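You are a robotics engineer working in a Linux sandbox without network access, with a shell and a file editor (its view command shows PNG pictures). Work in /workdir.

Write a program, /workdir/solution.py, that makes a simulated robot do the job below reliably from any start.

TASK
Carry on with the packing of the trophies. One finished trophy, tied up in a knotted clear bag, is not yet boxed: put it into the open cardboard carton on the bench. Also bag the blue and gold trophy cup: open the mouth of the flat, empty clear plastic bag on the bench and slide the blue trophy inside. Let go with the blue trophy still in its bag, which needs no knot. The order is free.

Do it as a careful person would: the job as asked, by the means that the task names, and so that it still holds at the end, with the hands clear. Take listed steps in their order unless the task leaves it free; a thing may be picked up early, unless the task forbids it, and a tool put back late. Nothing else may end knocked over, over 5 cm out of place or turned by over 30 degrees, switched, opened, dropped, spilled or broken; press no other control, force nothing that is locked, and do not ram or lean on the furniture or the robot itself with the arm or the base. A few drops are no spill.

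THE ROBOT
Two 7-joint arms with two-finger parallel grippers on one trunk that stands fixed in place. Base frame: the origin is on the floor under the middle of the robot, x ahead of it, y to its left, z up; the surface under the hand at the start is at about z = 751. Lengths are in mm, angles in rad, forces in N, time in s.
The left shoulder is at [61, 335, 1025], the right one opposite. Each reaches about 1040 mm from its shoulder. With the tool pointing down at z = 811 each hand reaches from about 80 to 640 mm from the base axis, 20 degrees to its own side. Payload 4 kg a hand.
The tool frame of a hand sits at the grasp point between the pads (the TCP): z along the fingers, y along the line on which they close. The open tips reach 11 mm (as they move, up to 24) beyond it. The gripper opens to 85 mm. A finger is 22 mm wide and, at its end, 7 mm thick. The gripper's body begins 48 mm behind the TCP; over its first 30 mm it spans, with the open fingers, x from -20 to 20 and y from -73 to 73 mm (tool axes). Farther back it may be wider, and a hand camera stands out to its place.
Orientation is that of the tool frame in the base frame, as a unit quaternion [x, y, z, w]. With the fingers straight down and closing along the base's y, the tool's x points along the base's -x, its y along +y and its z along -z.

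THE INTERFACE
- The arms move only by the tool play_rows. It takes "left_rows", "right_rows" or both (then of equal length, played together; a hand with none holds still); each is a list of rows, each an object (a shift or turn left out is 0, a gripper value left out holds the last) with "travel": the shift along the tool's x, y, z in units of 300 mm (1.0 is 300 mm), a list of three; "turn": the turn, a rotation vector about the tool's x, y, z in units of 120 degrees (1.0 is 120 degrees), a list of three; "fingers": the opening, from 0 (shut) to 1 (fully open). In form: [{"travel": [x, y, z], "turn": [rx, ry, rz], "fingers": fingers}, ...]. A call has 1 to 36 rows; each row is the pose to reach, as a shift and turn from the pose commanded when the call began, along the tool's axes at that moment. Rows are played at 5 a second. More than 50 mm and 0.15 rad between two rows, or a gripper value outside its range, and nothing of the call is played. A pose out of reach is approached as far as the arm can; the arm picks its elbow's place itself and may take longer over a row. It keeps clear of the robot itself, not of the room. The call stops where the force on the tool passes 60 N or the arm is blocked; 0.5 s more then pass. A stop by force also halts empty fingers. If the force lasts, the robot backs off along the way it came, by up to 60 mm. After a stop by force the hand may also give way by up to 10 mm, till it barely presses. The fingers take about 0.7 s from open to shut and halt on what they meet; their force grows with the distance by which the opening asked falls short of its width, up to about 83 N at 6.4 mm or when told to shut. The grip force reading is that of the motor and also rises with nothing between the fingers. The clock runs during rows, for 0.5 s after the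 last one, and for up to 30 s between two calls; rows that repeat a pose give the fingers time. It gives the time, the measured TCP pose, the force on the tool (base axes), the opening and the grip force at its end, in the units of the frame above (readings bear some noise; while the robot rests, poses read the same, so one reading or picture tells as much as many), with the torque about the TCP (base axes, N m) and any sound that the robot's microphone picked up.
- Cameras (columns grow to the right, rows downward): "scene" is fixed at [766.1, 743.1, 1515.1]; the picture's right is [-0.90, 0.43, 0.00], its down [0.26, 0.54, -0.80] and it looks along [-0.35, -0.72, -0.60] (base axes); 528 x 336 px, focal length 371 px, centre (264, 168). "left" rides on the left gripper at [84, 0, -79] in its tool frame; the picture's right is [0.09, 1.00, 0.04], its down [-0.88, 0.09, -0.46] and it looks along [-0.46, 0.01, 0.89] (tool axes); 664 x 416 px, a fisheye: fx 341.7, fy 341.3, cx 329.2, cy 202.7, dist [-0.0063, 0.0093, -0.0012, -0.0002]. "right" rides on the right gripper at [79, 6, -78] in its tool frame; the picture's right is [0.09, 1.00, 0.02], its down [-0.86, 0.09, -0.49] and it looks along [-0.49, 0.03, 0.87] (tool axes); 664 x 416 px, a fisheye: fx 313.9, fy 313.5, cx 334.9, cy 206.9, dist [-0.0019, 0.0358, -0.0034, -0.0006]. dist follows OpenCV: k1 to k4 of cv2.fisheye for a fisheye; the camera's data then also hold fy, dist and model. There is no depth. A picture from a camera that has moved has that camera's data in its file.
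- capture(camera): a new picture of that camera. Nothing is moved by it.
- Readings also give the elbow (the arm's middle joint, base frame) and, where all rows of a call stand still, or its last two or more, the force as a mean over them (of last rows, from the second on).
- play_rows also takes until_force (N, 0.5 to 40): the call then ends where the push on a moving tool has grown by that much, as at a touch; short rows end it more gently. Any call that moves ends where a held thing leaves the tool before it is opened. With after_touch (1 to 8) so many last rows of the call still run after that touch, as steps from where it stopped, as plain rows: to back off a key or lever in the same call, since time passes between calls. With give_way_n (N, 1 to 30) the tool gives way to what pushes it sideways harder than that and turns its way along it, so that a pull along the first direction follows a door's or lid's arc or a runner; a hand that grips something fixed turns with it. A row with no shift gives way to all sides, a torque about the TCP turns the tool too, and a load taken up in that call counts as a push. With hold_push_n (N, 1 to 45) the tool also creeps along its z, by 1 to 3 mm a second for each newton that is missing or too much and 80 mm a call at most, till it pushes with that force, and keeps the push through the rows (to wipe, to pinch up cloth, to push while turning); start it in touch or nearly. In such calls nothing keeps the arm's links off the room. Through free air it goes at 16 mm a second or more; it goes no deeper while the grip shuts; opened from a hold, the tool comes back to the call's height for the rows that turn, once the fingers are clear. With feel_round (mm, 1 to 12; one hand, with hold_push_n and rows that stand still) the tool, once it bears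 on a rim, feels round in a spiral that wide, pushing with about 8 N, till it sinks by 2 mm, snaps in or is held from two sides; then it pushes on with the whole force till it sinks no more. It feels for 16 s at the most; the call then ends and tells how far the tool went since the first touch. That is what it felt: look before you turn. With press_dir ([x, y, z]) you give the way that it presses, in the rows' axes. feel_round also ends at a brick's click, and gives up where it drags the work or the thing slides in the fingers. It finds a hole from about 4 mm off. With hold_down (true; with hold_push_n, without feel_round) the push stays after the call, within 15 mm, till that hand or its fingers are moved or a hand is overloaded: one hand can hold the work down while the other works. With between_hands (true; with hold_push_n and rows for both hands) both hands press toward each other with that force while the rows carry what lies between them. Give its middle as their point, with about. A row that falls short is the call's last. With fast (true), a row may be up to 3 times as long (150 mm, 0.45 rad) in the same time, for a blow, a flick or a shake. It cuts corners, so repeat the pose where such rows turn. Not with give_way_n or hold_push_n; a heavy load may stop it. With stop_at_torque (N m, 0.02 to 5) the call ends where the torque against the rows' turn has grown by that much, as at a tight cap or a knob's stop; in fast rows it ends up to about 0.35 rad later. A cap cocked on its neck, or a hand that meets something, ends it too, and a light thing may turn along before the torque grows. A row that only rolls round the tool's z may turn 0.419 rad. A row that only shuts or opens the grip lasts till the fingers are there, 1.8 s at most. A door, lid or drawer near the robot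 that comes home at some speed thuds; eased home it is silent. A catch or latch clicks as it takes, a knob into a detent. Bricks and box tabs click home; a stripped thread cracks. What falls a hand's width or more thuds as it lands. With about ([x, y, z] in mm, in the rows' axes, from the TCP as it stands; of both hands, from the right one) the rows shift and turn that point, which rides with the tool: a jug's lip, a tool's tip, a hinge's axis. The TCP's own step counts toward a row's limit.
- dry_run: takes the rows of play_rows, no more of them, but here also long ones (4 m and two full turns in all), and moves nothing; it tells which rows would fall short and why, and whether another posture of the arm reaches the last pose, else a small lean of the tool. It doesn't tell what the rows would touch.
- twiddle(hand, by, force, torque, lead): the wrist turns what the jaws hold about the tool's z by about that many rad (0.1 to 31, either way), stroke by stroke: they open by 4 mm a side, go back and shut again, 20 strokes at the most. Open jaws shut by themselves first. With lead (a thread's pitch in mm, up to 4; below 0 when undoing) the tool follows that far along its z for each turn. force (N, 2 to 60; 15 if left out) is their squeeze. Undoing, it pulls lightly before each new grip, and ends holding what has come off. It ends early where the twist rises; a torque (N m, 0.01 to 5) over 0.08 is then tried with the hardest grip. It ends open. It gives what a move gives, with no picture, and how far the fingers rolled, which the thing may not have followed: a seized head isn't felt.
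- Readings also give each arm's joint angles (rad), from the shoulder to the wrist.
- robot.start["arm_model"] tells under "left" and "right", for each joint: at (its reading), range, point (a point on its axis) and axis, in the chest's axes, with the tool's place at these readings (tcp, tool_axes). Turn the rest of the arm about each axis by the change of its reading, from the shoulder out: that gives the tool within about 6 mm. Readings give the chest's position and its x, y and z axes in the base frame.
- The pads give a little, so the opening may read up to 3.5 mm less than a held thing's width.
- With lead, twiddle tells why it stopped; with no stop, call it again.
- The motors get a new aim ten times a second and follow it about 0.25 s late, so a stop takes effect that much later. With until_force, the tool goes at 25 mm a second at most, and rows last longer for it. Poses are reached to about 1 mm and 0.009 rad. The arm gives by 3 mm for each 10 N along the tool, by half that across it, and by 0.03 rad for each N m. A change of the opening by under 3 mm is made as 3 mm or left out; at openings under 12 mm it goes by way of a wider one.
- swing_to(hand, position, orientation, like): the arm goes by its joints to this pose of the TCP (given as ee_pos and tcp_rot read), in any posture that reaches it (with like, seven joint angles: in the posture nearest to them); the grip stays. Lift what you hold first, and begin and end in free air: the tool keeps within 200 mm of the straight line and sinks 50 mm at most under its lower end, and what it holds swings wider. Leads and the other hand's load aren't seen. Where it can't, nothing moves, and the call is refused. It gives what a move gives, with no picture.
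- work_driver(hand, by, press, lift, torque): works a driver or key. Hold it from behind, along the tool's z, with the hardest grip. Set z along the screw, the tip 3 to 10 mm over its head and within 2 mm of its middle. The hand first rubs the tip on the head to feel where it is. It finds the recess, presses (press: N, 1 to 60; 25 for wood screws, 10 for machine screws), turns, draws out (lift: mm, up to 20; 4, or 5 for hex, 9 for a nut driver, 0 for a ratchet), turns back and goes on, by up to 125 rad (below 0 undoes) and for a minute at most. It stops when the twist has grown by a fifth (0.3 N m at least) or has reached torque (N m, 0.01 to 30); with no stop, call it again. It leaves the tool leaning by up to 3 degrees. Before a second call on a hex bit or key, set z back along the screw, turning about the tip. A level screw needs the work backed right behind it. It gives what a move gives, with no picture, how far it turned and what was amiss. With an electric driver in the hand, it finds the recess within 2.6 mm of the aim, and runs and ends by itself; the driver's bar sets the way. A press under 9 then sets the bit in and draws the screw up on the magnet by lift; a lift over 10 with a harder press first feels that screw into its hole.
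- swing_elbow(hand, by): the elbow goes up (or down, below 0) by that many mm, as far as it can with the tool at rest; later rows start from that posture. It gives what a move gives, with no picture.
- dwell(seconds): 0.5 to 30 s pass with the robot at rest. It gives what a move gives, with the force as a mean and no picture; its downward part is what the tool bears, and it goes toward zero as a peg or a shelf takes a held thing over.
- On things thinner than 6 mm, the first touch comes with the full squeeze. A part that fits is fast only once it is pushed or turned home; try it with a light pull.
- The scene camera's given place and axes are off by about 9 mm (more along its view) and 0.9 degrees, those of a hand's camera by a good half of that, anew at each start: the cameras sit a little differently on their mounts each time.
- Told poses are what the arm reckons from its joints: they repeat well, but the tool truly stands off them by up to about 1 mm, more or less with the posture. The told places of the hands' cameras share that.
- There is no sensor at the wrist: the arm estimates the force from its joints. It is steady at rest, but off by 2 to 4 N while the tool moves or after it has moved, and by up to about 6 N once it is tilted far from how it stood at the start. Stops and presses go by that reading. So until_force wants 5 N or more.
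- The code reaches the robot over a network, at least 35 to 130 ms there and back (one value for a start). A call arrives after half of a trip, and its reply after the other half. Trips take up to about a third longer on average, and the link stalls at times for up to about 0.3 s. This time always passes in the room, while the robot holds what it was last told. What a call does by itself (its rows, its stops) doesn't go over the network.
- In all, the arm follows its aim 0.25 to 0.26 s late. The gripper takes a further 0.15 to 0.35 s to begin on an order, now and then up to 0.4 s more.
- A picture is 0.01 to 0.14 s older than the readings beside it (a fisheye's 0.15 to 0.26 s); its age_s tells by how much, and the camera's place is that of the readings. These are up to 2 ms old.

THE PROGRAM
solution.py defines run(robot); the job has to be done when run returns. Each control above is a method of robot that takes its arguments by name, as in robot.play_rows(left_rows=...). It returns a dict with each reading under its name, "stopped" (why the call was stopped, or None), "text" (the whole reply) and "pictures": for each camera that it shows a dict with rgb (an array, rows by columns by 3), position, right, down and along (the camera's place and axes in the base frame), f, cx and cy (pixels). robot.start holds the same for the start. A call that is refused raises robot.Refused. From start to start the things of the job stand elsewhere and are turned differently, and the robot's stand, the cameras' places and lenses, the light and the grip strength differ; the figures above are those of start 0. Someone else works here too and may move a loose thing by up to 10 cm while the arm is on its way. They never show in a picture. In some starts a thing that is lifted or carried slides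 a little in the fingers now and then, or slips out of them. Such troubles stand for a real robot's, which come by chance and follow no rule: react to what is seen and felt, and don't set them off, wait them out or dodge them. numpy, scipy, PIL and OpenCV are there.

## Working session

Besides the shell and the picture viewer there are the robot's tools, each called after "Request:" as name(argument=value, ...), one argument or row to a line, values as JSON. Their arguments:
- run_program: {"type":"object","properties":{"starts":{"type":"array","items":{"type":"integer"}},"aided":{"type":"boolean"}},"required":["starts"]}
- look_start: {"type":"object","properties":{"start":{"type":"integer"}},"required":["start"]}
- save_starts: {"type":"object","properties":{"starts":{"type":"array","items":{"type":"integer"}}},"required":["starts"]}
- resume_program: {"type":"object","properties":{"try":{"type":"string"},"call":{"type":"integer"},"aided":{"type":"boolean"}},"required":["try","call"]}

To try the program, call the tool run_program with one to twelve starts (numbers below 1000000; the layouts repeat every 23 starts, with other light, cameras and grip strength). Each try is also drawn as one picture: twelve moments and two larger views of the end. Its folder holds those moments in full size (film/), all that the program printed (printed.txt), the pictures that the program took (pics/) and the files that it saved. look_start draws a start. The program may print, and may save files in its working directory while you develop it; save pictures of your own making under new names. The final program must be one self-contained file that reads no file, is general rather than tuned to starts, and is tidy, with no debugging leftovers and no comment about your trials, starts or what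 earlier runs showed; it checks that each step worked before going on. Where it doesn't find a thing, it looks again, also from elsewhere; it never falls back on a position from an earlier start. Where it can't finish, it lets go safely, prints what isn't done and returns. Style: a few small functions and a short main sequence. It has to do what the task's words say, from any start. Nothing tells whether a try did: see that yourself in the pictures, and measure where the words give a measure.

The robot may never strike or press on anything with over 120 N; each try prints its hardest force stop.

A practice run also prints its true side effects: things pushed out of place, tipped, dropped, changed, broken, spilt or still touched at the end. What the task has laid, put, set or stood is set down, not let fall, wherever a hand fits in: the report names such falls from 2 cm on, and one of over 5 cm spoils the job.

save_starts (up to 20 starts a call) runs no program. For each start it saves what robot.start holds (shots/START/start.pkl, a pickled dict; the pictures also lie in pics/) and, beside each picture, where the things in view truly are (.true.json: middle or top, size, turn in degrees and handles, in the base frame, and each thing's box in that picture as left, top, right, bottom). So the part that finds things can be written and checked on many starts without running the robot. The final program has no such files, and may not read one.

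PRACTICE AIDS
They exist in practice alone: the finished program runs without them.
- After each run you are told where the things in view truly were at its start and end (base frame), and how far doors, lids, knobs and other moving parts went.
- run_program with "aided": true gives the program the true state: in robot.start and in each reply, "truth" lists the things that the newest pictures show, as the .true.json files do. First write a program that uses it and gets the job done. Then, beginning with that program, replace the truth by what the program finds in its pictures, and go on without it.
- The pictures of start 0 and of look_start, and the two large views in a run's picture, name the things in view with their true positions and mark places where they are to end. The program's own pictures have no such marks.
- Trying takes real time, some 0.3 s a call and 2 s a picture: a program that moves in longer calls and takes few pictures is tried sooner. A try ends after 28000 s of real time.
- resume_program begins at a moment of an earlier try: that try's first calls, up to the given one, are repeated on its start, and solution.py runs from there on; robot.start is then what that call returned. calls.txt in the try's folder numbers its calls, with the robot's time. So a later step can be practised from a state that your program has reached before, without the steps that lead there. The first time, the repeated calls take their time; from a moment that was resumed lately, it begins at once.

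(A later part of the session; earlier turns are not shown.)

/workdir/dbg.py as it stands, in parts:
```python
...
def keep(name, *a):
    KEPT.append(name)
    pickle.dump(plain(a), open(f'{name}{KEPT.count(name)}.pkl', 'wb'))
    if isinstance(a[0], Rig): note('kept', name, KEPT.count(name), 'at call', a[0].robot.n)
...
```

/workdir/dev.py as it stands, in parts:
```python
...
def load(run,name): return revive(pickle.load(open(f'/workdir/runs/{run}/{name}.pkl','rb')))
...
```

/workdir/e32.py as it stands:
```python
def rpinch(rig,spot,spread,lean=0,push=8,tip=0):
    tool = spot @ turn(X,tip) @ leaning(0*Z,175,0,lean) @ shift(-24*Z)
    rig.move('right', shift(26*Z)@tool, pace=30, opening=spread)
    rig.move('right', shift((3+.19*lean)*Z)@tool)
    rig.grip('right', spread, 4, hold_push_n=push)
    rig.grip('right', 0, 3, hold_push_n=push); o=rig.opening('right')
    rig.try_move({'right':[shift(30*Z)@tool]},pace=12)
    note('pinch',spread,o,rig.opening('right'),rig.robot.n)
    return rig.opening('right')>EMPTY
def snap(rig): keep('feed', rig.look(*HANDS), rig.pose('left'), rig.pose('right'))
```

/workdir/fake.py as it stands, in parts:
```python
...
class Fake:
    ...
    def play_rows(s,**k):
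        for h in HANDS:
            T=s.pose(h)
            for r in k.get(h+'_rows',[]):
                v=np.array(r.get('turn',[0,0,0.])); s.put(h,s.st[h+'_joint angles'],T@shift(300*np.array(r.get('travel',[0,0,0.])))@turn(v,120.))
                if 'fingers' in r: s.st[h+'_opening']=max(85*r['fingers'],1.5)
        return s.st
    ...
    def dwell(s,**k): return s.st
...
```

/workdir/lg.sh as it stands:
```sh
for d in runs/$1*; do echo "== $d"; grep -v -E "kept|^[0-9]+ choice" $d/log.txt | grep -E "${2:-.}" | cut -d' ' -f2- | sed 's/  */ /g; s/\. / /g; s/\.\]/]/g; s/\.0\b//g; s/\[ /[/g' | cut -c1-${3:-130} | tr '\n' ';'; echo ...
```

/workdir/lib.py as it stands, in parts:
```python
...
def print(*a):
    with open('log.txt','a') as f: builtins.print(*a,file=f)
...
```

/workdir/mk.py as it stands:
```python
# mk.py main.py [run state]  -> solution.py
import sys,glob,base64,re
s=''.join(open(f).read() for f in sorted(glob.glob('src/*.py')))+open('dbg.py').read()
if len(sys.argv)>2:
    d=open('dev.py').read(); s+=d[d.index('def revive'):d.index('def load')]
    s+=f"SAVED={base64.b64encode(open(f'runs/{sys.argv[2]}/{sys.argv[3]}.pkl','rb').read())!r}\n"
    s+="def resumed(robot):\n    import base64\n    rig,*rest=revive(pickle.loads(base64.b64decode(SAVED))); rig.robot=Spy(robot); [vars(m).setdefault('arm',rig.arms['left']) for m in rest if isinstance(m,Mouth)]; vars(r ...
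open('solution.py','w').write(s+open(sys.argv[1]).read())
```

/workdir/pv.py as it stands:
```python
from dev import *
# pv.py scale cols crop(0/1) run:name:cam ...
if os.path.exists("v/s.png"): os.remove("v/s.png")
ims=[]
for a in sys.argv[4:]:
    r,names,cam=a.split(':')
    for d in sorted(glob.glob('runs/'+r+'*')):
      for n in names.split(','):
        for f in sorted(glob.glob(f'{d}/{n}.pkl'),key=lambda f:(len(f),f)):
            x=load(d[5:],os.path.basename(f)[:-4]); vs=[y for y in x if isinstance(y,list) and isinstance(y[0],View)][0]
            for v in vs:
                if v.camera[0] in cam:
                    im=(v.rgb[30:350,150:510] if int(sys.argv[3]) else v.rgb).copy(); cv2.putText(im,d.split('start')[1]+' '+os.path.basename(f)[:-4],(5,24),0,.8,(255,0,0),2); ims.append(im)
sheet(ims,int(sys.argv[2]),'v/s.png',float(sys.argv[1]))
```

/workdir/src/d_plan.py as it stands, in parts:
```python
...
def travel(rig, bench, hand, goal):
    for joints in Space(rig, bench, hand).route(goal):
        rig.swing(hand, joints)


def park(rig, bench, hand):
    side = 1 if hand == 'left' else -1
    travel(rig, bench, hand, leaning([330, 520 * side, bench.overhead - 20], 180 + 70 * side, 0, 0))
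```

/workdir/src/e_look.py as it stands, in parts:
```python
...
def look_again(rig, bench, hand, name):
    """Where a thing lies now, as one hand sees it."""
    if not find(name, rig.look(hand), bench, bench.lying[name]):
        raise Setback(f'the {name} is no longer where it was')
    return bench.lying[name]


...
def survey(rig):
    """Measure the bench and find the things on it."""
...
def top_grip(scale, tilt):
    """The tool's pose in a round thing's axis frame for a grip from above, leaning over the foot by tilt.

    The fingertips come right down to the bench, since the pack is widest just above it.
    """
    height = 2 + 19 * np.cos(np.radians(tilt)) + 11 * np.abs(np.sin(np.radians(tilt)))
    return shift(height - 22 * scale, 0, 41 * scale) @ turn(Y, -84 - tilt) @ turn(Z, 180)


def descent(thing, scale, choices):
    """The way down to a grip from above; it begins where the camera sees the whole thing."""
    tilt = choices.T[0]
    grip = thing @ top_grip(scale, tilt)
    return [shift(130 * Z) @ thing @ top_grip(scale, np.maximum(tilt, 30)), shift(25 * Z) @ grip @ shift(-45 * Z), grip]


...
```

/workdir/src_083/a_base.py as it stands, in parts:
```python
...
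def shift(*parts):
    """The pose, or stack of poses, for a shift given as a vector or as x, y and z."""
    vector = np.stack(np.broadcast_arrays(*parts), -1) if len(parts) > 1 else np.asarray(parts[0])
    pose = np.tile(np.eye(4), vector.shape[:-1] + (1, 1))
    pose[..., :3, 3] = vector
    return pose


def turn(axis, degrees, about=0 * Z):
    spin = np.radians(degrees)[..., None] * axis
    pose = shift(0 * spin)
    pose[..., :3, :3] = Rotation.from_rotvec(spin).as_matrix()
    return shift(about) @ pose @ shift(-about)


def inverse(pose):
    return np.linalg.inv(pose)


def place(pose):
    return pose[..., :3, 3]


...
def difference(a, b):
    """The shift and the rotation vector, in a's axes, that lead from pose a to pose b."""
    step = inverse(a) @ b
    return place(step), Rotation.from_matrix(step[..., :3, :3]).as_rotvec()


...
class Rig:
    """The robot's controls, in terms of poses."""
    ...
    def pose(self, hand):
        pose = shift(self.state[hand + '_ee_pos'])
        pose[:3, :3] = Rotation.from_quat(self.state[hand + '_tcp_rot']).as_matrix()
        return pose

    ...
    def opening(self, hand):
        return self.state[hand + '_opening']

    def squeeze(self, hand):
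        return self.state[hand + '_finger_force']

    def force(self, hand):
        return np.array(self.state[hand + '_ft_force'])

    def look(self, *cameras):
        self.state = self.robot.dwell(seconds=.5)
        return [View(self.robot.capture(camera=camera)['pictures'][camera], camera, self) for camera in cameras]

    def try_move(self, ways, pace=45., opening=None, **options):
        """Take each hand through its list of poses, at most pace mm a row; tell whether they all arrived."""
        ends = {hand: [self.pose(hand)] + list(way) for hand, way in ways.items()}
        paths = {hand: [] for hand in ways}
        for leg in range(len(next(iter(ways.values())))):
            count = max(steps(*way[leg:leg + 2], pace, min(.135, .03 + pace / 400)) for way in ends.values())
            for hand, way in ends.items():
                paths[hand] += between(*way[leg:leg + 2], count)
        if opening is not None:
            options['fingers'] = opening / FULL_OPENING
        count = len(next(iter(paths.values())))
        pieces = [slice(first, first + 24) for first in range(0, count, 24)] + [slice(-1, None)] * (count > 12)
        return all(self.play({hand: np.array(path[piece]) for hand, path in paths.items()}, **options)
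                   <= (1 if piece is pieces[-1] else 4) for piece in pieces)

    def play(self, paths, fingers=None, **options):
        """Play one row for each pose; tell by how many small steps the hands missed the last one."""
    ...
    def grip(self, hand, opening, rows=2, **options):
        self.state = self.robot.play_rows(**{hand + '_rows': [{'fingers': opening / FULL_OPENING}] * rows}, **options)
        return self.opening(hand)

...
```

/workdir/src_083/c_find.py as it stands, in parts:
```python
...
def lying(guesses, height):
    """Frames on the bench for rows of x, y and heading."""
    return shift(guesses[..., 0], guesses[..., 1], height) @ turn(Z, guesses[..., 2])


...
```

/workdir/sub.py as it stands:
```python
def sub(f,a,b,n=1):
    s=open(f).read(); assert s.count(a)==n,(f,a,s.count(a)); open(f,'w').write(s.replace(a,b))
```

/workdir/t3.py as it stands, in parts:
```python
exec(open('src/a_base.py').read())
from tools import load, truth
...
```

```bash
cd /workdir && for d in runs/084*; do echo "== $d"; grep -E "choice|held|close|SHORT|laid|SETB" $d/log.txt | cut -d' ' -f2- | sed 's/  */ /g; s/\. / /g' | cut -c1-250 | awk '/^choice/{c=substr($0,1,45);next}{if(c)print c; c=""; print}'; done
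```

```text
== runs/084_start102
choice [ 25 177 9 -2 -1 2 -1 19 -1 24.] [30 3
close pack 0.77 13
held 58.5 41.4
SHORT call 36 2 {'right': (7, [0.94, 0.83, -0.03, 0.83, -0.35, 1.12, 0.82], [1.0, -0.0, -2.0])} right joints allow a turn about the tool's z of: [4.014, -2.443]
SETBACK the right hand did not get there (out of reach) 79.0
== runs/084_start104
choice [ 17 181 -4 1 -1 0 -3 8 -21 24.] [30 3
close pack 0.84 2
held 45.4 75.7
STOP call 42 play_rows row 3 (right hand): the held thing left the tool; the commanded [-0.1, 0.2, 0.0] [3.2, 1.0, -1.7]
SETBACK the right hand did not get there (stopped in row 3 (right hand): the held thing left the tool; the commanded pose is now the measured one) 91.1
== runs/084_start106
choice [ 20 180 -25 0 -1 2 -10 20 13 25.] [30
close pack 0.85 6
held 55.2 80.0
STOP call 36 play_rows row 4 (right hand): the held thing left the tool; the commanded [-0.3, -0.1, -1.0] [-1.9, 1.3, -1.3]
SETBACK the right hand did not get there (stopped in row 4 (right hand): the held thing left the tool; the commanded pose is now the measured one) 78.2
== runs/084_start110
choice [ 3 181 3 1 -1 0 7 -5 -11 1.] [30 30 3
close pack 0.86 11
held 57.0 88.9
laid 36 [ 2.3 -0.3 1.1] 57.0
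== runs/084_start44
choice [ 22 1 -6 -6 10 13 -14 69 66 20.] [30 
close pack 0.86 12
held 59.2 18.2
STOP call 36 play_rows row 4 (right hand): the held thing left the tool; the commanded [-0.3, -0.1, -0.3] [0.9, -3.3, 5.7]
SETBACK the right hand did not get there (stopped in row 4 (right hand): the held thing left the tool; the commanded pose is now the measured one) 88.4
== runs/084_start92
choice [ 2 181 -4 1 -1 0 -1 21 3 8.] [30 30 3
close pack 0.83 10
held 58.2 59.2
laid 42 [-0.5 -0.3 2.1] 55.7
== runs/084_start96
choice [ 40 -18 29 -16 -6 6 -6 33 19 27.] [30
close pack 0.84 3
held 60.8 30.1
SETBACK it found no way there; nothing moved 107.2
== runs/084_start99
choice [ 1 181 -4 1 -1 -0 1 9 15 13.] [30 30 
close pack 0.71 15
held 64.0 80.6
laid 36 [-0.2 -0.4 1.2] 64.0
```

```bash
cd /workdir && ls -t e*.py | head -5; for f in $(ls -t e*.py | sed -n 2,4p); do echo "# $f"; cat $f; done; for r in 081 082 083; do cut -d' ' -f2- runs/${r}_start104/log.txt | sed 's/  */ /g' | cut -c1-150 | tr '\n' ';'; echo; done
```

```text
e30.py
e48.py
e47.py
e46.py
e45.py
# e48.py

def run(robot):
    rig,bench=resumed(robot); k=bench.scale
    def truth():
        tr=[x for x in robot.capture(camera='scene')['truth'] if 'knot' in x['name']][0]; return np.array([*tr['centre'],tr['yaw'],tr['tilt']])
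    yaw0=heading(-rig.pose('right')[:3,0])-truth()[3]
    go=lambda *p,**o: rig.try_move({'right':p},**o)
    go(shift(70*Z)@rig.pose('right'))
    for z in 105,85,65,45,20,-10,-40,-70,-100:
        t=truth(); f=shift(t[0],t[1],bench.height)@turn(Z,yaw0+t[3]); g=lambda h:f@leaning([z*k,-5,h],180,0,0); out=[]
        if not go(g(100),opening=0): print(z,'far'); continue
        go(g(40),pace=3,until_force=6); top=round(rig.pose('right')[2,3]-bench.height-24); go(g(100)); rig.grip('right',85)
        for h in 24,34,44,54:
            go(g(h))
            for o in range(min(82,int(125-z*.7)),10,-4):
                rig.grip('right',o,1)
                if rig.squeeze('right')>6: break
            out.append((rig.opening('right'),round(rig.pose('right')[2,3]-bench.height))); rig.grip('right',85,1)
        go(g(100)); print(z,'top',top,out,truth()-t)
# e47.py

def run(robot):
    rig,bench,choice,mouth=resumed(robot)
    for d in -15,-25,-35,-55,-75: print(feed(rig,mouth,choice,[d]),end=' ')
    if attempt(rig,lambda rig: slide_in(rig,bench,mouth,choice) and (leave_in_bag(rig,bench,mouth,choice) or print('in'))): pass
# e46.py

def run(robot):
    rig,bench,choice,mouth=resumed(robot)
    print(ribs_are_veiled(rig,bench))
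    try: back_out(rig,mouth,choice,235)
    finally: keep('feed', rig.look(*HANDS), rig.pose('left'), rig.pose('right'))
    if slide_in(rig,bench,mouth,choice): leave_in_bag(rig,bench,mouth,choice); print('in')
SHORT call 8 2 {'right': (3, [1.12, 0.94, 0.08, 1.22, -0.38, 0.75, 0.92], [1.0, -2.0, 28.0])} right joints allow a turn about the tool's z of: [4.363,;SHORT call 12 2 {'right': (3, [1.12, 0.94, 0.08, 1.22, -0.38, 0.77, 0.91], [3.0, 2.0, 16.0])} right joints allow a turn about the tool's z of: [4.363,;SHORT call 16 2 {'right': (2, [1.12, 0.93, 0.08, 1.22, -0.37, 0.78, 0.91], [2.0, 2.0, 4.0])} right joints allow a turn about the tool's z of: [4.363, ;
STOP call 12 play_rows row 4 (right hand): the held thing left the tool; the commanded [-0.9, 0.8, 0.7] [0.9, 0.4, 3.1];STOP call 13 play_rows row 2 (right hand): the force on the tool changed by as much as [-1.2, 0.0, 0.5] [1.4, 1.4, 1.5];SHORT call 16 4 {'right': (2, [1.2, 1.39, 0.21, 0.03, -0.2, 1.71, 0.59], [-1.0, -1.0, 1.0])} right hand out of reach, approached as far as the arm can;
STOP call 3 play_rows row 14 (right hand): the force on the tool changed by as much as [-1.4, 0.8, 0.4] [-0.6, -0.6, 1.2];SHORT call 26 2 {'right': (1, [1.22, 1.02, 0.21, 1.05, -0.2, 1.1, 0.73], [0.0, 1.0, 1.0])} right joints allow a turn about the tool's z of: [4.189, -2;SHORT call 36 2 {'right': (2, [1.2, 0.96, 0.2, 1.02, -0.18, 1.18, 0.73], [1.0, 0.0, -1.0])} right joints allow a turn about the tool's z of: [4.189, -;STOP call 38 play_rows row 12 (right hand): the force on the tool changed by as much as [-1.9, 2.1, -0.4] [-0.5, -0.1, 0.6];STOP call 65 play_rows row 1 (right hand): the held thing left the tool; the commanded [-2.8, -0.5, -0.1] [1.3, 0.2, -0.1];SHORT call 69 2 {'right': (1, [1.22, 1.08, 0.17, 0.91, -0.16, 1.17, 0.66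], [0.0, 2.0, 1.0])} right joints allow a turn about the tool's z of: [4.014, ;STOP call 83 play_rows row 10 (right hand): the force on the tool changed by as much as [-1.3, -0.6, 0.2] [0.2, 0.0, -0.5];SHORT call 135 2 {'right': (1, [1.22, 1.15, 0.14, 0.6, -0.13, 1.41, 0.59], [-0.0, -0.0, 1.0])} right joints allow a turn about the tool's z of: [3.84,;STOP call 137 play_rows row 8 (right hand): the force on the tool changed by as much as [-0.6, -0.2, 0.3] [-0.9, 0.8, -0.1];STOP call 157 play_rows row 1 (right hand): the held thing left the tool; the commanded [-0.7, -0.1, 0.9] [0.0, 1.4, 1.5];SHORT call 173 2 {'right': (1, [1.26, 1.4, 0.7, 0.19, -0.68, 1.6, 0.57], [1.0, 0.0, -1.0])} right joints allow a turn about the tool's z of: [3.665, -;STOP call 184 play_rows row 1 (right hand): the held thing left the tool; the commanded [-1.2, 0.2, 1.1] [0.7, 0.0, 0.2];STOP call 185 play_rows row 1 (right hand): the held thing left the tool; the commanded [-1.2, 0.1, 1.0] [0.0, 0.3, 0.4];SHORT call 190 2 {'right': (1, [1.22, 1.39, 0.76, 0.04, -0.75, 1.73, 0.51], [-1.0, 0.0, -2.0])} right joints allow a turn about the tool's z of: [3.31;SHORT call 191 8 {'right': (2, [1.22, 1.39, 0.76, 0.04, -0.75, 1.73, 0.51], [-0.0, -0.0, -1.0])} right hand out of reach, approached as far as the arm;SHORT call 192 11 {'right': (2, [1.22, 1.4, 0.76, 0.02, -0.75, 1.73, 0.51], [0.0, -0.0, -1.0])} right hand out of reach, approached as far as the arm ;SHORT call 193 15 {'right': (3, [1.22, 1.4, 0.76, 0.02, -0.75, 1.73, 0.51], [0.0, -1.0, -1.0])} right hand out of reach, approached as far as the arm ;SHORT call 194 18 {'right': (4, [1.22, 1.4, 0.76, 0.02, -0.75, 1.73, 0.5], [1.0, -0.0, -0.0])} right hand out of reach, approached as far as the arm c;SHORT call 195 21 {'right': (4, [1.22, 1.4, 0.76, 0.02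, -0.75, 1.72, 0.5], [0.0, -1.0, -0.0])} right hand out of reach, approached as far as the arm c;
```

```bash
cd /workdir && python pv.py .62 3 0 084_start92:above1,boxed1:r 084_start99:above1,boxed1:r 084_start110:above1,boxed1:r; python - <<'E'
import json,glob
f=sorted(glob.glob('/workdir/shots/23/pics/*left*.true.json'))[0]
for t in json.load(open(f)) if isinstance(json.load(open(f)),list) else json.load(open(f)).get('things'):
    if 'pack' in t['name'] and 'knot' in t['name']: print(t)
E
```

```text
{'name': 'knotted trophy pack', 'centre': [364.0, 293.0, 775.0], 'size': [87.0, 88.0, 247.0], 'yaw': -1.0, 'tilt': 85, 'foot_top_z': [705.0, 845.0], 'box': [366, 11, 575, 107]}
```

View /workdir/v/s.png

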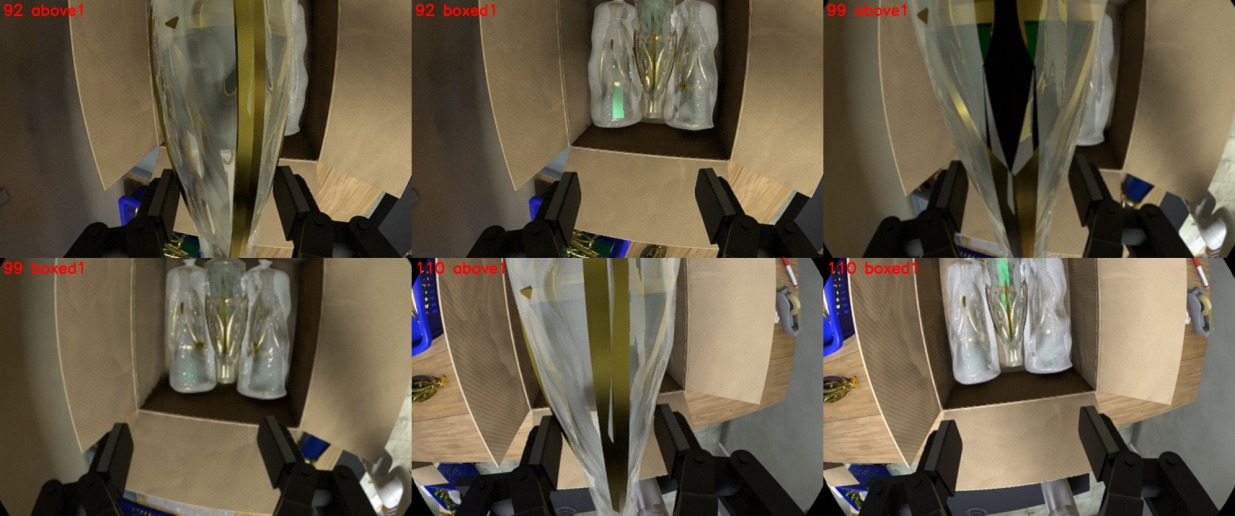

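```bash
cd /workdir && for r in 081 082 083; do cat runs/${r}_start104/printed.txt | sed 's/  */ /g' | cut -c1-220; echo; done; bash lg.sh 080 "^[0-9]+ held" 40 | tr '\n' ' '; grep -h -m3 choice runs/080_start{111,101,114,110}/log.txt | cut -c1-40
```

```text
741.0407967177302 0.9746857500209929
start 85.1 0.1 [ 1. -1. 0.] [327. 292. 771.] [321.0, 344.0, 764.0] 13.0 85
shut 42.2 85.6 [ 2. -0. 9.] [328. 295. 780.] [324.0, 356.0, 764.0] 13.0 85
up 0.0 36.3 [ 3. -0. 29.] [332. 298. 807.] [325.0, 376.0, 759.0] 11.0 88
up 0.0 36.7 [ 4. 2. 16.] [331. 296. 807.] [324.0, 376.0, 760.0] 11.0 87
up 0.0 36.3 [2. 2. 5.] [328. 293. 809.] [323.0, 376.0, 763.0] 11.0 86

42 True [0. 0. 0. 0. 0.] (55.7, 90.7, np.float64(4.9), 24) [5. 3. 0. 2. 0.] True 55.7 -0.6 [ 4. 2. 67. 2. 1.]
20 True [0. 1. 0. 0. 0.] (52.8, 89.1, np.float64(12.1), 36) [ 7. 10. 0. 0. 0.] False 0.0 3.5 [ 2. 17. -1. -1. 1.]
Traceback (most recent call last):
 File "solution.py", line 1258, in run
 rig.move('right',shift(70*Z)@g); ok=rig.try_move({'right':[g]},pace=10,until_force=8); a=truth()-t
 ~~~~~~~~^^^^^^^^^^^^^^^^^^^^^^^
 File "solution.py", line 205, in move
 raise Setback(f'the {hand} hand did not get there ({self.state["stopped"] or "out of reach"})')
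<run_path>.Setback: the right hand did not get there (out of reach)

105 top 43 [(38.4, 25), (40.0, 35), (27.5, 50), (24.0, 52)] [ 0. 11. 0. -1. 0.]
85 top 50 [(48.3, 25), (42.2, 37), (29.4, 51), (30.1, 50)] [-2. 20. 0. 0. 0.]
65 top 56 [(54.7, 25), (42.2, 40), (42.9, 42), (27.2, 58)] [ 1. 18. 0. -1. 0.]
45 top 62 [(57.6, 31), (56.0, 29), (38.7, 51), (26.2, 61)] [-1. 29. 0. -1. 0.]
20 far
-10 far
-40 far
-70 far
-100 far

== runs/080_start101 held 55.3 33.7;held 4.4 36; == runs/080_start102 held 54.7 43.2;held 6.8 44.5; == runs/080_start104 held 40.3 91.1;held 39.7 92.9;held 41.6 86.3;held 6.1 93.1; == runs/080_start106 held 35.9 78.8;held 38 74.6;held 6.3 80.4; == runs/080_start110 held 49.9 91.5;held 6.1 93.4; == runs/080_start111 held 56.8 26.2;held 6.8 28.5; == runs/080_start114 held 54 61.9;held 6 62.8; == runs/080_start92 held 49.9 59.1;held 50.9 59.9;held 4.5 58.7; == runs/080_start96 held 51.5 28.3;held 57.5 30.4;held 56 32.2;held 4.8 30.3; == runs/080_start99 held 3.6 83; 73 choice [ 11.  -1.  -3.   1.   1.   0.
76 choice [ 11.  -1.  -3.   1.   1.   0.
238 choice [  1. -37.   0.  15. -11.   9
109 choice [  0. 179.   8.   0.  -1.   0
113 choice [  0. 179.   8.   0.  -1.   0
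284 choice [ -1. -20.   0.  30.  -8.  -5
84 choice [  8. 181.   1.   1.  -1.   0.
86 choice [  8. 181.   1.   1.  -1.   0.
267 choice [1. 0. 0. 0. 0. 0. 0. 0. 0. 0
89 choice [  3. 181.   3.   1.  -1.   0.
92 choice [  3. 181.   3.   1.  -1.   0.
237 choice [ -1.  -7.   0.  82.  -9.   8
```

```bash
cd /workdir && grep -h "kept state" runs/084_start{104,106,44}/log.txt; cat > e31.py <<'E'

def run(robot):
    rig = Rig(robot); bench = survey(rig); k=bench.scale; H='left'
    def truth():
        tr=[x for x in rig.robot.dwell(seconds=.5)['truth'] if 'knot' in x['name']][0]; return np.array([*tr['centre'],tr['yaw'],tr['tilt']])
    frame=lambda t: shift(t[0],t[1],0)@turn(Z,t[3])
    go=lambda *p,**o: rig.try_move({H:p},**o)
    park(rig,bench,'right'); rig.grip(H,85); travel(rig,bench,H,descent(bench.lying['pack'],k,np.zeros(1))[0])
    home=look_again(rig,bench,H,'pack'); off=inverse(frame(truth()))@home
    for z,tilt,up in TRIALS:
        t=truth(); P=frame(t)@off; G=shift(up,0,0)@turn(Y,6)@shift(0,0,(z-41)*k)@turn(Y,-6)@top_grip(k,tilt); g=P@G
        go(shift(70*Z)@g,opening=85); go(g,pace=20)
        o=rig.grip(H,0,3); sq=rig.squeeze(H); h=rig.pose(H)[2,3]-bench.height; fz=rig.force(H)[2]; d0=truth()-t
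        ok=go(shift(60*Z)@home@G,pace=20); o1=rig.opening(H)
        if o1>10:
            rig.state=rig.robot.play_rows(left_rows=[{'travel':[0,0,-.15*(i//2%2)]} for i in range(2,14)],fast=True)
        t1=truth(); o2=rig.opening(H); d=place(inverse(shift(60*Z)@home)@shift((t1[2]-t[2])*Z)@frame(t1)@off)
        print(z,tilt,up,'|',o,round(sq),round(h),round(fz),int(np.hypot(*d0[:2])),'|',o1,o2,d.round().astype(int) if o2>10 else 'LOST',int(t1[4]))
        if o2>10: go(shift(2*Z)@home@G,pace=10,until_force=6)
        rig.grip(H,85); go(shift(80*Z)@rig.pose(H))
TRIALS=[(z,t,u) for t,u in ((0,0),(-15,0),(0,5),(10,0)) for z in (42,28,55,70,100)]
E
python mk.py e31.py
```

```text
91 kept state 1 at call 24
50 kept state 1 at call 20
71 kept state 1 at call 19
```

Request:
run_program(
  starts=[104,106,44],
  aided=true,
)

```text
start 104: the program ran to its end; ended at 379 s after 242 calls; force stops 0; side effects: stock cup lies mostly off the cloth; picture: runs/085_start104/film.png
truly, at the start (base frame, mm): knotted trophy pack middle [321.0, 344.0, 764.0], turned 13.0 degrees; packing carton middle [789.0, -457.0, 810.0], turned 5.0 degrees; trophy cup middle [396.0, -156.0, 772.0], turned 97.0 degrees; clear plastic bag middle [638.0, 126.0, 743.0]; packing carton left flap middle [610.0, -471.0, 937.0], turned to 125.0 degrees (shut 0.0, open 125.0)
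truly, at the end (base frame, mm): knotted trophy pack middle [320.0, 344.0, 764.0], turned 15.0 degrees; packing carton middle [789.0, -457.0, 810.0], turned 5.0 degrees; trophy cup middle [396.0, -156.0, 772.0], turned 97.0 degrees; clear plastic bag middle [638.0, 126.0, 743.0]; trophy cup middle [514.0, 391.0, 772.0], turned -74.0 degrees; packing carton left flap middle [610.0, -471.0, 937.0], turned to 125.0 degrees (shut 0.0, open 125.0); trophy lid middle [478.0, 589.0, 756.0], turned 16.0 degrees; trophy lid middle [553.0, 610.0, 756.0], turned 16.0 degrees; lid tray middle [505.0, 637.0, 752.0], turned 16.0 degrees; trophy lid middle [457.0, 663.0, 756.0], turned 16.0 degrees
truly, parts that move: packing carton left flap turns from 0 (shut) to 125 (open) degrees: 125 at the start, 125 to 125 on the way, 125 at the end
42 0 0 | 55.7 88 22 3 1 | 55.7 55.7 [-3 -1  0] 85
28 0 0 | 58.9 88 25 11 1 | 57.9 56.0 [-12   3  -3] 86
55 0 0 | 51.8 89 23 8 2 | 51.8 50.9 [-6 -1 -4] 87
70 0 0 | 48.0 93 23 4 1 | 48.0 47.4 [-8  0 -1] 87
100 0 0 | 38.4 90 23 6 0 | 38.4 38.4 [-7  1  2] 87
42 -15 0 | 54.7 90 25 5 2 | 54.7 54.7 [-4 -2  2] 85
28 -15 0 | 57.6 89 28 13 2 | 0.0 0.0 LOST 87
55 -15 0 | 50.6 90 24 4 1 | 50.6 50.6 [-4 -1  2] 85
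70 -15 0 | 46.4 93 24 4 1 | 46.4 46.4 [-3 -1  3] 85
100 -15 0 | 37.8 79 24 8 1 | 37.8 37.1 [-25  -2   2] 98
42 0 5 | 53.1 88 29 10 1 | 0.0 0.0 LOST 86
28 0 5 | 56.0 86 29 8 1 | 0.0 0.0 LOST 87
55 0 5 | 51.5 90 27 4 1 | 19.5 0.0 LOST 85
70 0 5 | 47.4 92 27 6 1 | 47.4 47.4 [-4 -2  1] 86
100 0 5 | 38.4 90 27 3 1 | 38.4 38.4 [-4 -1  2] 86
42 10 0 | 54.4 89 26 11 2 | 16.6 0.0 LOST 86
28 10 0 | 57.0 87 26 10 2 | 6.4 6.4 LOST 86
55 10 0 | 52.5 91 24 4 1 | 52.5 52.5 [-3 -1  0] 86
70 10 0 | 48.3 92 24 8 1 | 48.3 48.3 [-5 -1  1] 86
100 10 0 | 38.7 78 24 3 0 | 38.7 38.7 [-5 -1  1] 86

start 106: the program ran to its end; ended at 370 s after 234 calls; force stops 0; side effects: stock cup lies mostly off the cloth; picture: runs/085_start106/film.png
truly, at the start (base frame, mm): knotted trophy pack middle [333.0, 361.0, 881.0], turned 18.0 degrees; packing carton middle [903.0, -524.0, 934.0], turned -78.0 degrees; trophy cup middle [362.0, -211.0, 890.0], turned 92.0 degrees; clear plastic bag middle [664.0, 95.0, 857.0]
truly, at the end (base frame, mm): knotted trophy pack middle [332.0, 362.0, 881.0], turned 19.0 degrees; packing carton middle [903.0, -524.0, 934.0], turned -78.0 degrees; trophy cup middle [362.0, -211.0, 890.0], turned 92.0 degrees; clear plastic bag middle [664.0, 95.0, 857.0]; trophy cup middle [543.0, 408.0, 890.0], turned -78.0 degrees; packing carton near flap middle [690.0, -570.0, 1071.0], turned to 140.3 degrees (shut 0.0, open 140.0); trophy lid middle [538.0, 648.0, 872.0], turned -29.0 degrees
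truly, parts that move: packing carton near flap turns from 0 (shut) to 140 (open) degrees: 140.3 at the start, 140.3 to 140.3 on the way, 140.3 at the end
42 0 0 | 64.9 73 26 15 1 | 0.0 0.0 LOST 87
28 0 0 | 65.5 78 29 27 1 | 17.6 0.0 LOST 85
55 0 0 | 60.9 73 23 5 2 | 60.5 60.5 [-5 -2  1] 86
70 0 0 | 55.2 76 24 8 1 | 55.2 55.2 [-7 -1  2] 86
100 0 0 | 44.3 75 22 6 1 | 44.3 44.3 [-5 -1  1] 86
42 -15 0 | 61.5 72 33 29 1 | 10.1 0.0 LOST 85
28 -15 0 | 62.4 71 37 43 1 | 31.5 0.0 LOST 85
55 -15 0 | 59.6 76 28 15 2 | 59.6 59.6 [-16  -1   3] 90
70 -15 0 | 54.0 74 28 16 2 | 54.0 54.0 [-16   1   1] 90
100 -15 0 | 43.7 78 24 7 2 | 43.7 43.7 [-6 -2  1] 86
42 0 5 | 61.9 70 31 15 2 | 0.0 0.0 LOST 87
28 0 5 | 64.9 73 31 16 1 | 0.0 0.0 LOST 87
55 0 5 | 59.2 73 30 11 1 | 0.0 0.0 LOST 86
70 0 5 | 55.2 73 28 5 2 | 55.2 55.2 [-5  0  1] 86
100 0 5 | 44.3 74 27 4 1 | 44.3 44.3 [-5 -2  2] 86
42 10 0 | 62.8 69 28 15 1 | 0.0 0.0 LOST 87
28 10 0 | 65.9 72 28 17 1 | 8.4 8.4 LOST 87
55 10 0 | 61.1 81 25 8 1 | 61.1 61.1 [-6 -2  1] 86
70 10 0 | 55.6 76 25 6 1 | 55.6 55.6 [-6 -2  0] 86
100 10 0 | 44.3 75 24 5 1 | 44.3 44.3 [-5  0  0] 86

start 44: the program ran to its end; ended at 360 s after 240 calls; force stops 0; side effects: stock cup lies mostly off the cloth; picture: runs/085_start44/film.png
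truly, at the start (base frame, mm): knotted trophy pack middle [366.0, 342.0, 892.0], turned 24.0 degrees; packing carton middle [797.0, -477.0, 946.0], turned 110.0 degrees; trophy cup middle [436.0, -228.0, 902.0], turned 111.0 degrees; clear plastic bag middle [708.0, 76.0, 868.0]; packing carton right flap middle [735.0, -304.0, 1107.0], turned to 104.0 degrees (shut 0.0, open 110.0)
truly, at the end (base frame, mm): knotted trophy pack middle [363.0, 347.0, 892.0], turned 24.0 degrees; packing carton middle [797.0, -477.0, 946.0], turned 110.0 degrees; trophy cup middle [436.0, -228.0, 902.0], turned 111.0 degrees; clear plastic bag middle [708.0, 76.0, 868.0]; trophy cup middle [590.0, 396.0, 902.0], turned -98.0 degrees; packing carton rear flap middle [639.0, -534.0, 1114.0], turned to 96.0 degrees (shut 0.0, open 110.0)
truly, parts that move: packing carton right flap turns from 0 (shut) to 110 (open) degrees: 104 at the start, 104 to 104 on the way, 104 at the end; packing carton rear flap turns from 0 (shut) to 110 (open) degrees: 96 at the start, 96 to 96 on the way, 96 at the end
42 0 0 | 65.7 19 23 6 1 | 65.2 64.0 [-23   3  -4] 103
28 0 0 | 67.2 20 28 16 2 | 32.1 0.0 LOST 85
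55 0 0 | 61.2 20 23 5 0 | 60.8 59.2 [-23   2  -6] 103
70 0 0 | 55.6 21 23 4 0 | 55.2 53.6 [-25   2  -2] 102
100 0 0 | 44.0 19 22 4 1 | 44.0 42.8 [-29   1   1] 100
42 -15 0 | 62.9 20 31 23 0 | 25.2 0.0 LOST 85
28 -15 0 | 64.4 20 34 25 2 | 26.5 0.0 LOST 85
55 -15 0 | 59.6 20 27 12 1 | 59.2 58.0 [-28   3  -1] 100
70 -15 0 | 54.0 20 28 12 0 | 53.6 52.8 [-31   4  -1] 99
100 -15 0 | 42.8 20 24 3 1 | 42.8 42.4 [-30   2   2] 99
42 0 5 | 62.9 20 29 6 1 | 12.7 0.0 LOST 85
28 0 5 | 66.8 18 28 8 0 | 22.8 0.0 LOST 85
55 0 5 | 60.1 20 27 4 0 | 60.1 0.0 LOST 85
70 0 5 | 55.6 18 28 4 1 | 54.7 53.2 [-25   2  -3] 102
100 0 5 | 44.0 19 27 4 1 | 44.0 42.8 [-29   3   1] 100
42 10 0 | 64.8 19 25 7 1 | 26.0 0.0 LOST 85
28 10 0 | 68.0 20 25 11 1 | 26.7 0.0 LOST 85
55 10 0 | 61.2 20 23 4 1 | 60.8 59.6 [-24   2  -3] 103
70 10 0 | 56.0 20 24 6 0 | 55.6 53.2 [-26   2  -5] 102
100 10 0 | 44.4 18 24 4 1 | 44.0 42.4 [-29   1  -1] 100
```

```bash
cd /workdir && python - <<'E'
s=open('e31.py').read()
a=s.index("        ok=go(shift(60")
s=s[:a]+'''        out=[]
        for lift in LIFTS:
            go(shift(lift*Z)@home@G,pace=15); a=truth(); rig.state=rig.robot.dwell(seconds=6); b=truth(); out.append((int(a[4]),int(b[4]),rig.opening(H)))
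            if rig.opening(H)<10 or b[4]<95: break
        print(z,tilt,up,'|',o,round(sq),round(h),round(fz),'|',out,rig.force(H)[2])
        if len(out)>2: keep('hang',rig.look('left','scene'))
        if rig.opening(H)>10: go(shift(2*Z)@home@G,pace=15)
        rig.grip(H,85); go(shift(80*Z)@rig.pose(H))
LIFTS=80,150,230
TRIALS=[(55,0,0),(70,0,0),(55,0,-3),(70,20,0),(60,35,0),(95,0,0)]
'''
open('e32.py','w').write(s)
E
python mk.py e32.py
```

```text
(no output)
```

Request:
run_program(
  starts=[44,111,96],
  aided=true,
)

```text
start 44: the program ran to its end; ended at 315 s after 170 calls; force stops 0; side effects: stock cup lies mostly off the cloth; picture: runs/086_start44/film.png
truly, at the start (base frame, mm): knotted trophy pack middle [366.0, 342.0, 892.0], turned 24.0 degrees; packing carton middle [797.0, -477.0, 946.0], turned 110.0 degrees; trophy cup middle [436.0, -228.0, 902.0], turned 111.0 degrees; clear plastic bag middle [708.0, 76.0, 868.0]; packing carton right flap middle [735.0, -304.0, 1107.0], turned to 104.0 degrees (shut 0.0, open 110.0)
truly, at the end (base frame, mm): knotted trophy pack middle [272.0, 206.0, 905.0], turned -84.0 degrees; packing carton middle [797.0, -477.0, 946.0], turned 110.0 degrees; trophy cup middle [436.0, -228.0, 902.0], turned 111.0 degrees; clear plastic bag middle [708.0, 76.0, 868.0]; packing carton rear flap middle [639.0, -534.0, 1114.0], turned to 96.0 degrees (shut 0.0, open 110.0); trophy cup middle [590.0, 396.0, 902.0], turned -98.0 degrees
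truly, parts that move: packing carton right flap turns from 0 (shut) to 110 (open) degrees: 104 at the start, 104 to 104 on the way, 104 at the end; packing carton rear flap turns from 0 (shut) to 110 (open) degrees: 96 at the start, 96 to 96 on the way, 96 at the end
55 0 0 | 60.3 19 22 5 | [(110, 110, 59.6), (121, 121, 59.2), (121, 121, 59.2)] -2.0
70 0 0 | 54.7 22 22 5 | [(108, 108, 54.5), (127, 127, 53.6), (127, 126, 53.6)] -1.8
55 0 -3 | 61.2 19 20 4 | [(109, 109, 60.1), (116, 116, 59.6), (116, 116, 59.6)] -2.1
70 20 0 | 56.4 21 24 3 | [(109, 109, 55.6), (114, 114, 55.6), (114, 114, 55.6)] -2.3
60 35 0 | 58.0 19 24 1 | [(102, 102, 57.3), (102, 102, 57.3), (102, 102, 57.3)] -2.7
95 0 0 | 46.1 21 22 3 | [(105, 105, 45.6), (127, 127, 44.8), (152, 152, 0.0)] -0.7

start 111: the program ran to its end; ended at 174 s after 100 calls; force stops 0; side effects: stock cup lies mostly off the cloth; picture: runs/086_start111/film.png
truly, at the start (base frame, mm): knotted trophy pack middle [324.0, 368.0, 876.0], turned 18.0 degrees; packing carton middle [703.0, -475.0, 930.0], turned 115.0 degrees; trophy cup middle [375.0, -212.0, 886.0], turned 108.0 degrees; clear plastic bag middle [657.0, 82.0, 852.0]; packing carton right flap middle [626.0, -309.0, 1089.0], turned to 104.0 degrees (shut 0.0, open 110.0); packing carton rear flap middle [552.0, -545.0, 1096.0], turned to 96.0 degrees (shut 0.0, open 110.0)
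truly, at the end (base frame, mm): knotted trophy pack middle [324.0, 368.0, 876.0], turned 18.0 degrees; packing carton middle [703.0, -475.0, 930.0], turned 115.0 degrees; trophy cup middle [375.0, -212.0, 886.0], turned 108.0 degrees; clear plastic bag middle [657.0, 82.0, 852.0]; packing carton rear flap middle [552.0, -545.0, 1096.0], turned to 96.0 degrees (shut 0.0, open 110.0); trophy cup middle [549.0, 405.0, 886.0], turned -100.0 degrees; packing carton right flap middle [626.0, -309.0, 1089.0], turned to 104.0 degrees (shut 0.0, open 110.0); trophy lid middle [513.0, 641.0, 867.0], turned 1.0 degrees; bagged trophy middle [638.0, -508.0, 891.0]; trophy cup middle [637.0, -505.0, 893.0], turned 122.0 degrees
truly, parts that move: packing carton right flap turns from 0 (shut) to 110 (open) degrees: 104 at the start, 104 to 104 on the way, 104 at the end; packing carton rear flap turns from 0 (shut) to 110 (open) degrees: 96 at the start, 96 to 96 on the way, 96 at the end
55 0 0 | 57.6 26 22 6 | [(86, 87, 57.6)] -0.8
70 0 0 | 51.7 27 22 4 | [(86, 86, 51.7)] -1.5
55 0 -3 | 57.6 27 20 6 | [(86, 86, 57.2)] -0.2
70 20 0 | 53.7 25 25 7 | [(86, 86, 53.7)] -0.7
60 35 0 | 57.2 24 25 5 | [(86, 86, 56.3)] -0.5
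95 0 0 | 42.5 25 23 6 | [(86, 87, 42.0)] -1.0

start 96: the program ran to its end; ended at 284 s after 145 calls; force stops 0; side effects: stock cup lies mostly off the cloth; picture: runs/086_start96/film.png
truly, at the start (base frame, mm): knotted trophy pack middle [547.0, 414.0, 859.0], turned 5.0 degrees; packing carton middle [931.0, -489.0, 911.0], turned -113.0 degrees; trophy cup middle [508.0, -109.0, 869.0], turned 66.0 degrees; clear plastic bag middle [839.0, 147.0, 836.0]
truly, at the end (base frame, mm): knotted trophy pack middle [677.0, 382.0, 859.0], turned -177.0 degrees; packing carton middle [931.0, -489.0, 911.0], turned -113.0 degrees; trophy cup middle [508.0, -109.0, 869.0], turned 66.0 degrees; clear plastic bag middle [839.0, 147.0, 836.0]; trophy cup middle [766.0, 465.0, 869.0], turned -103.0 degrees; packing carton near flap middle [735.0, -407.0, 1045.0], turned to 140.1 degrees (shut 0.0, open 140.0)
truly, parts that move: packing carton near flap turns from 0 (shut) to 140 (open) degrees: 140.1 at the start, 140.1 to 140.1 on the way, 140.1 at the end
55 0 0 | 58.8 30 23 4 | [(87, 88, 58.0)] -2.0
70 0 0 | 54.0 28 23 4 | [(109, 109, 52.5), (117, 118, 52.0), (119, 120, 52.0)] -0.6
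55 0 -3 | 59.2 29 21 3 | [(85, 86, 59.2)] -1.0
70 20 0 | 54.8 30 25 3 | [(110, 110, 54.5), (114, 114, 54.5), (116, 115, 53.5)] -2.2
60 35 0 | 54.8 31 27 8 | [(106, 106, 52.0), (112, 112, 52.0), (112, 112, 52.0)] -1.6
95 0 0 | 45.2 28 22 3 | [(106, 106, 44.8), (130, 130, 43.2), (148, 148, 0.0)] -1.6
```

```bash
cd /workdir && python - <<'E'
from sub import sub
sub('src/e_look.py','''    height = 2 + 19 * np.cos(np.radians(tilt)) + 11 * np.abs(np.sin(np.radians(tilt)))
    return shift(height - 22 * scale, 0, 41 * scale) @''','''    along = scale * (62 + .45 * tilt)
    height = 19 * np.cos(np.radians(tilt)) + 11 * np.abs(np.sin(np.radians(tilt)))
    return shift(height - 26.5 * scale + .105 * along, 0, along) @''')
sub('src/a_base.py','''        pieces = [slice(first, first + 24) for first in range(0, count, 24)] + [slice(-1, None)] * (count > 12)
        return all(self.play({hand: np.array(path[piece]) for hand, path in paths.items()}, **options)
                   <= (1 if piece is pieces[-1] else 4) for piece in pieces)
''','''        for first in range(0, count, 24):
            miss = self.play({hand: np.array(path[first:first + 24]) for hand, path in paths.items()}, **options)
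            if miss > 4:
                return False
        if miss > 1 or count > 12:
            miss = self.play({hand: np.array(path[-1:]) for hand, path in paths.items()}, **options)
        return miss <= 1
''')
s=open('e31.py').read()
a=s.index("    for z,tilt,up in")
s=s[:a]+'''    weak=bench.empty_squeeze<45
    for z,tilt,up in [(z,t,u) for t in (0,12,24,36) for z,u in (((0,0),(7,2)) if weak else ((0,0),(-6,3)))]:
        t=truth(); P=frame(t)@off; G=turn(Y,6)@shift(up,0,z)@turn(Y,-6)@top_grip(k,tilt); g=P@G
        if abs(t[4]-85)>3 or abs(difference(home,P)[1][0])>1: print('moved away'); break
        go(shift(70*Z)@g,opening=85); go(g,pace=20)
        o=rig.grip(H,0,3); sq=rig.squeeze(H); h=rig.pose(H)[2,3]-bench.height; fz=rig.force(H)[2]
        ok=go(shift((190 if weak else 40)*Z)@home@G,pace=20); o1=rig.opening(H); t1=truth()
        if o1>10: rig.state=rig.robot.play_rows(left_rows=[{'travel':[0,0,-.15*(i//2%2)]} for i in range(2,14)],fast=True)
        t2=truth(); o2=rig.opening(H)
        print(z,tilt,up,'|',o,round(sq),round(h),round(fz),'|',o1,int(t1[4]),o2,int(t2[4]))
        if o2>10: go(shift(2*Z)@home@G,pace=15,until_force=12) or print('stop',rig.pose(H)[2,3]-bench.height,rig.opening(H))
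        rig.grip(H,85); go(shift(80*Z)@rig.pose(H))
'''
open('e33.py','w').write(s)
E
python mk.py e33.py; grep -h SHORT runs/080_start{101,92}/log.txt | cut -c1-330
```

```text
783 SHORT call 112 2 {'left': (5, [0.53, 0.73, 0.06, 1.35, -0.04, 1.05, -1.99], [11.0, -2.0, -7.0]), 'right': (5, [1.1, 1.16, -0.18, 1.82, -1.23, -1.48, 2.13], [-9.0, 1.0, 9.0])} left joints allow a turn about the tool's z of: [5.76, -1.396] right joints allow a turn about the tool's z of: [5.411, -0.873]
```

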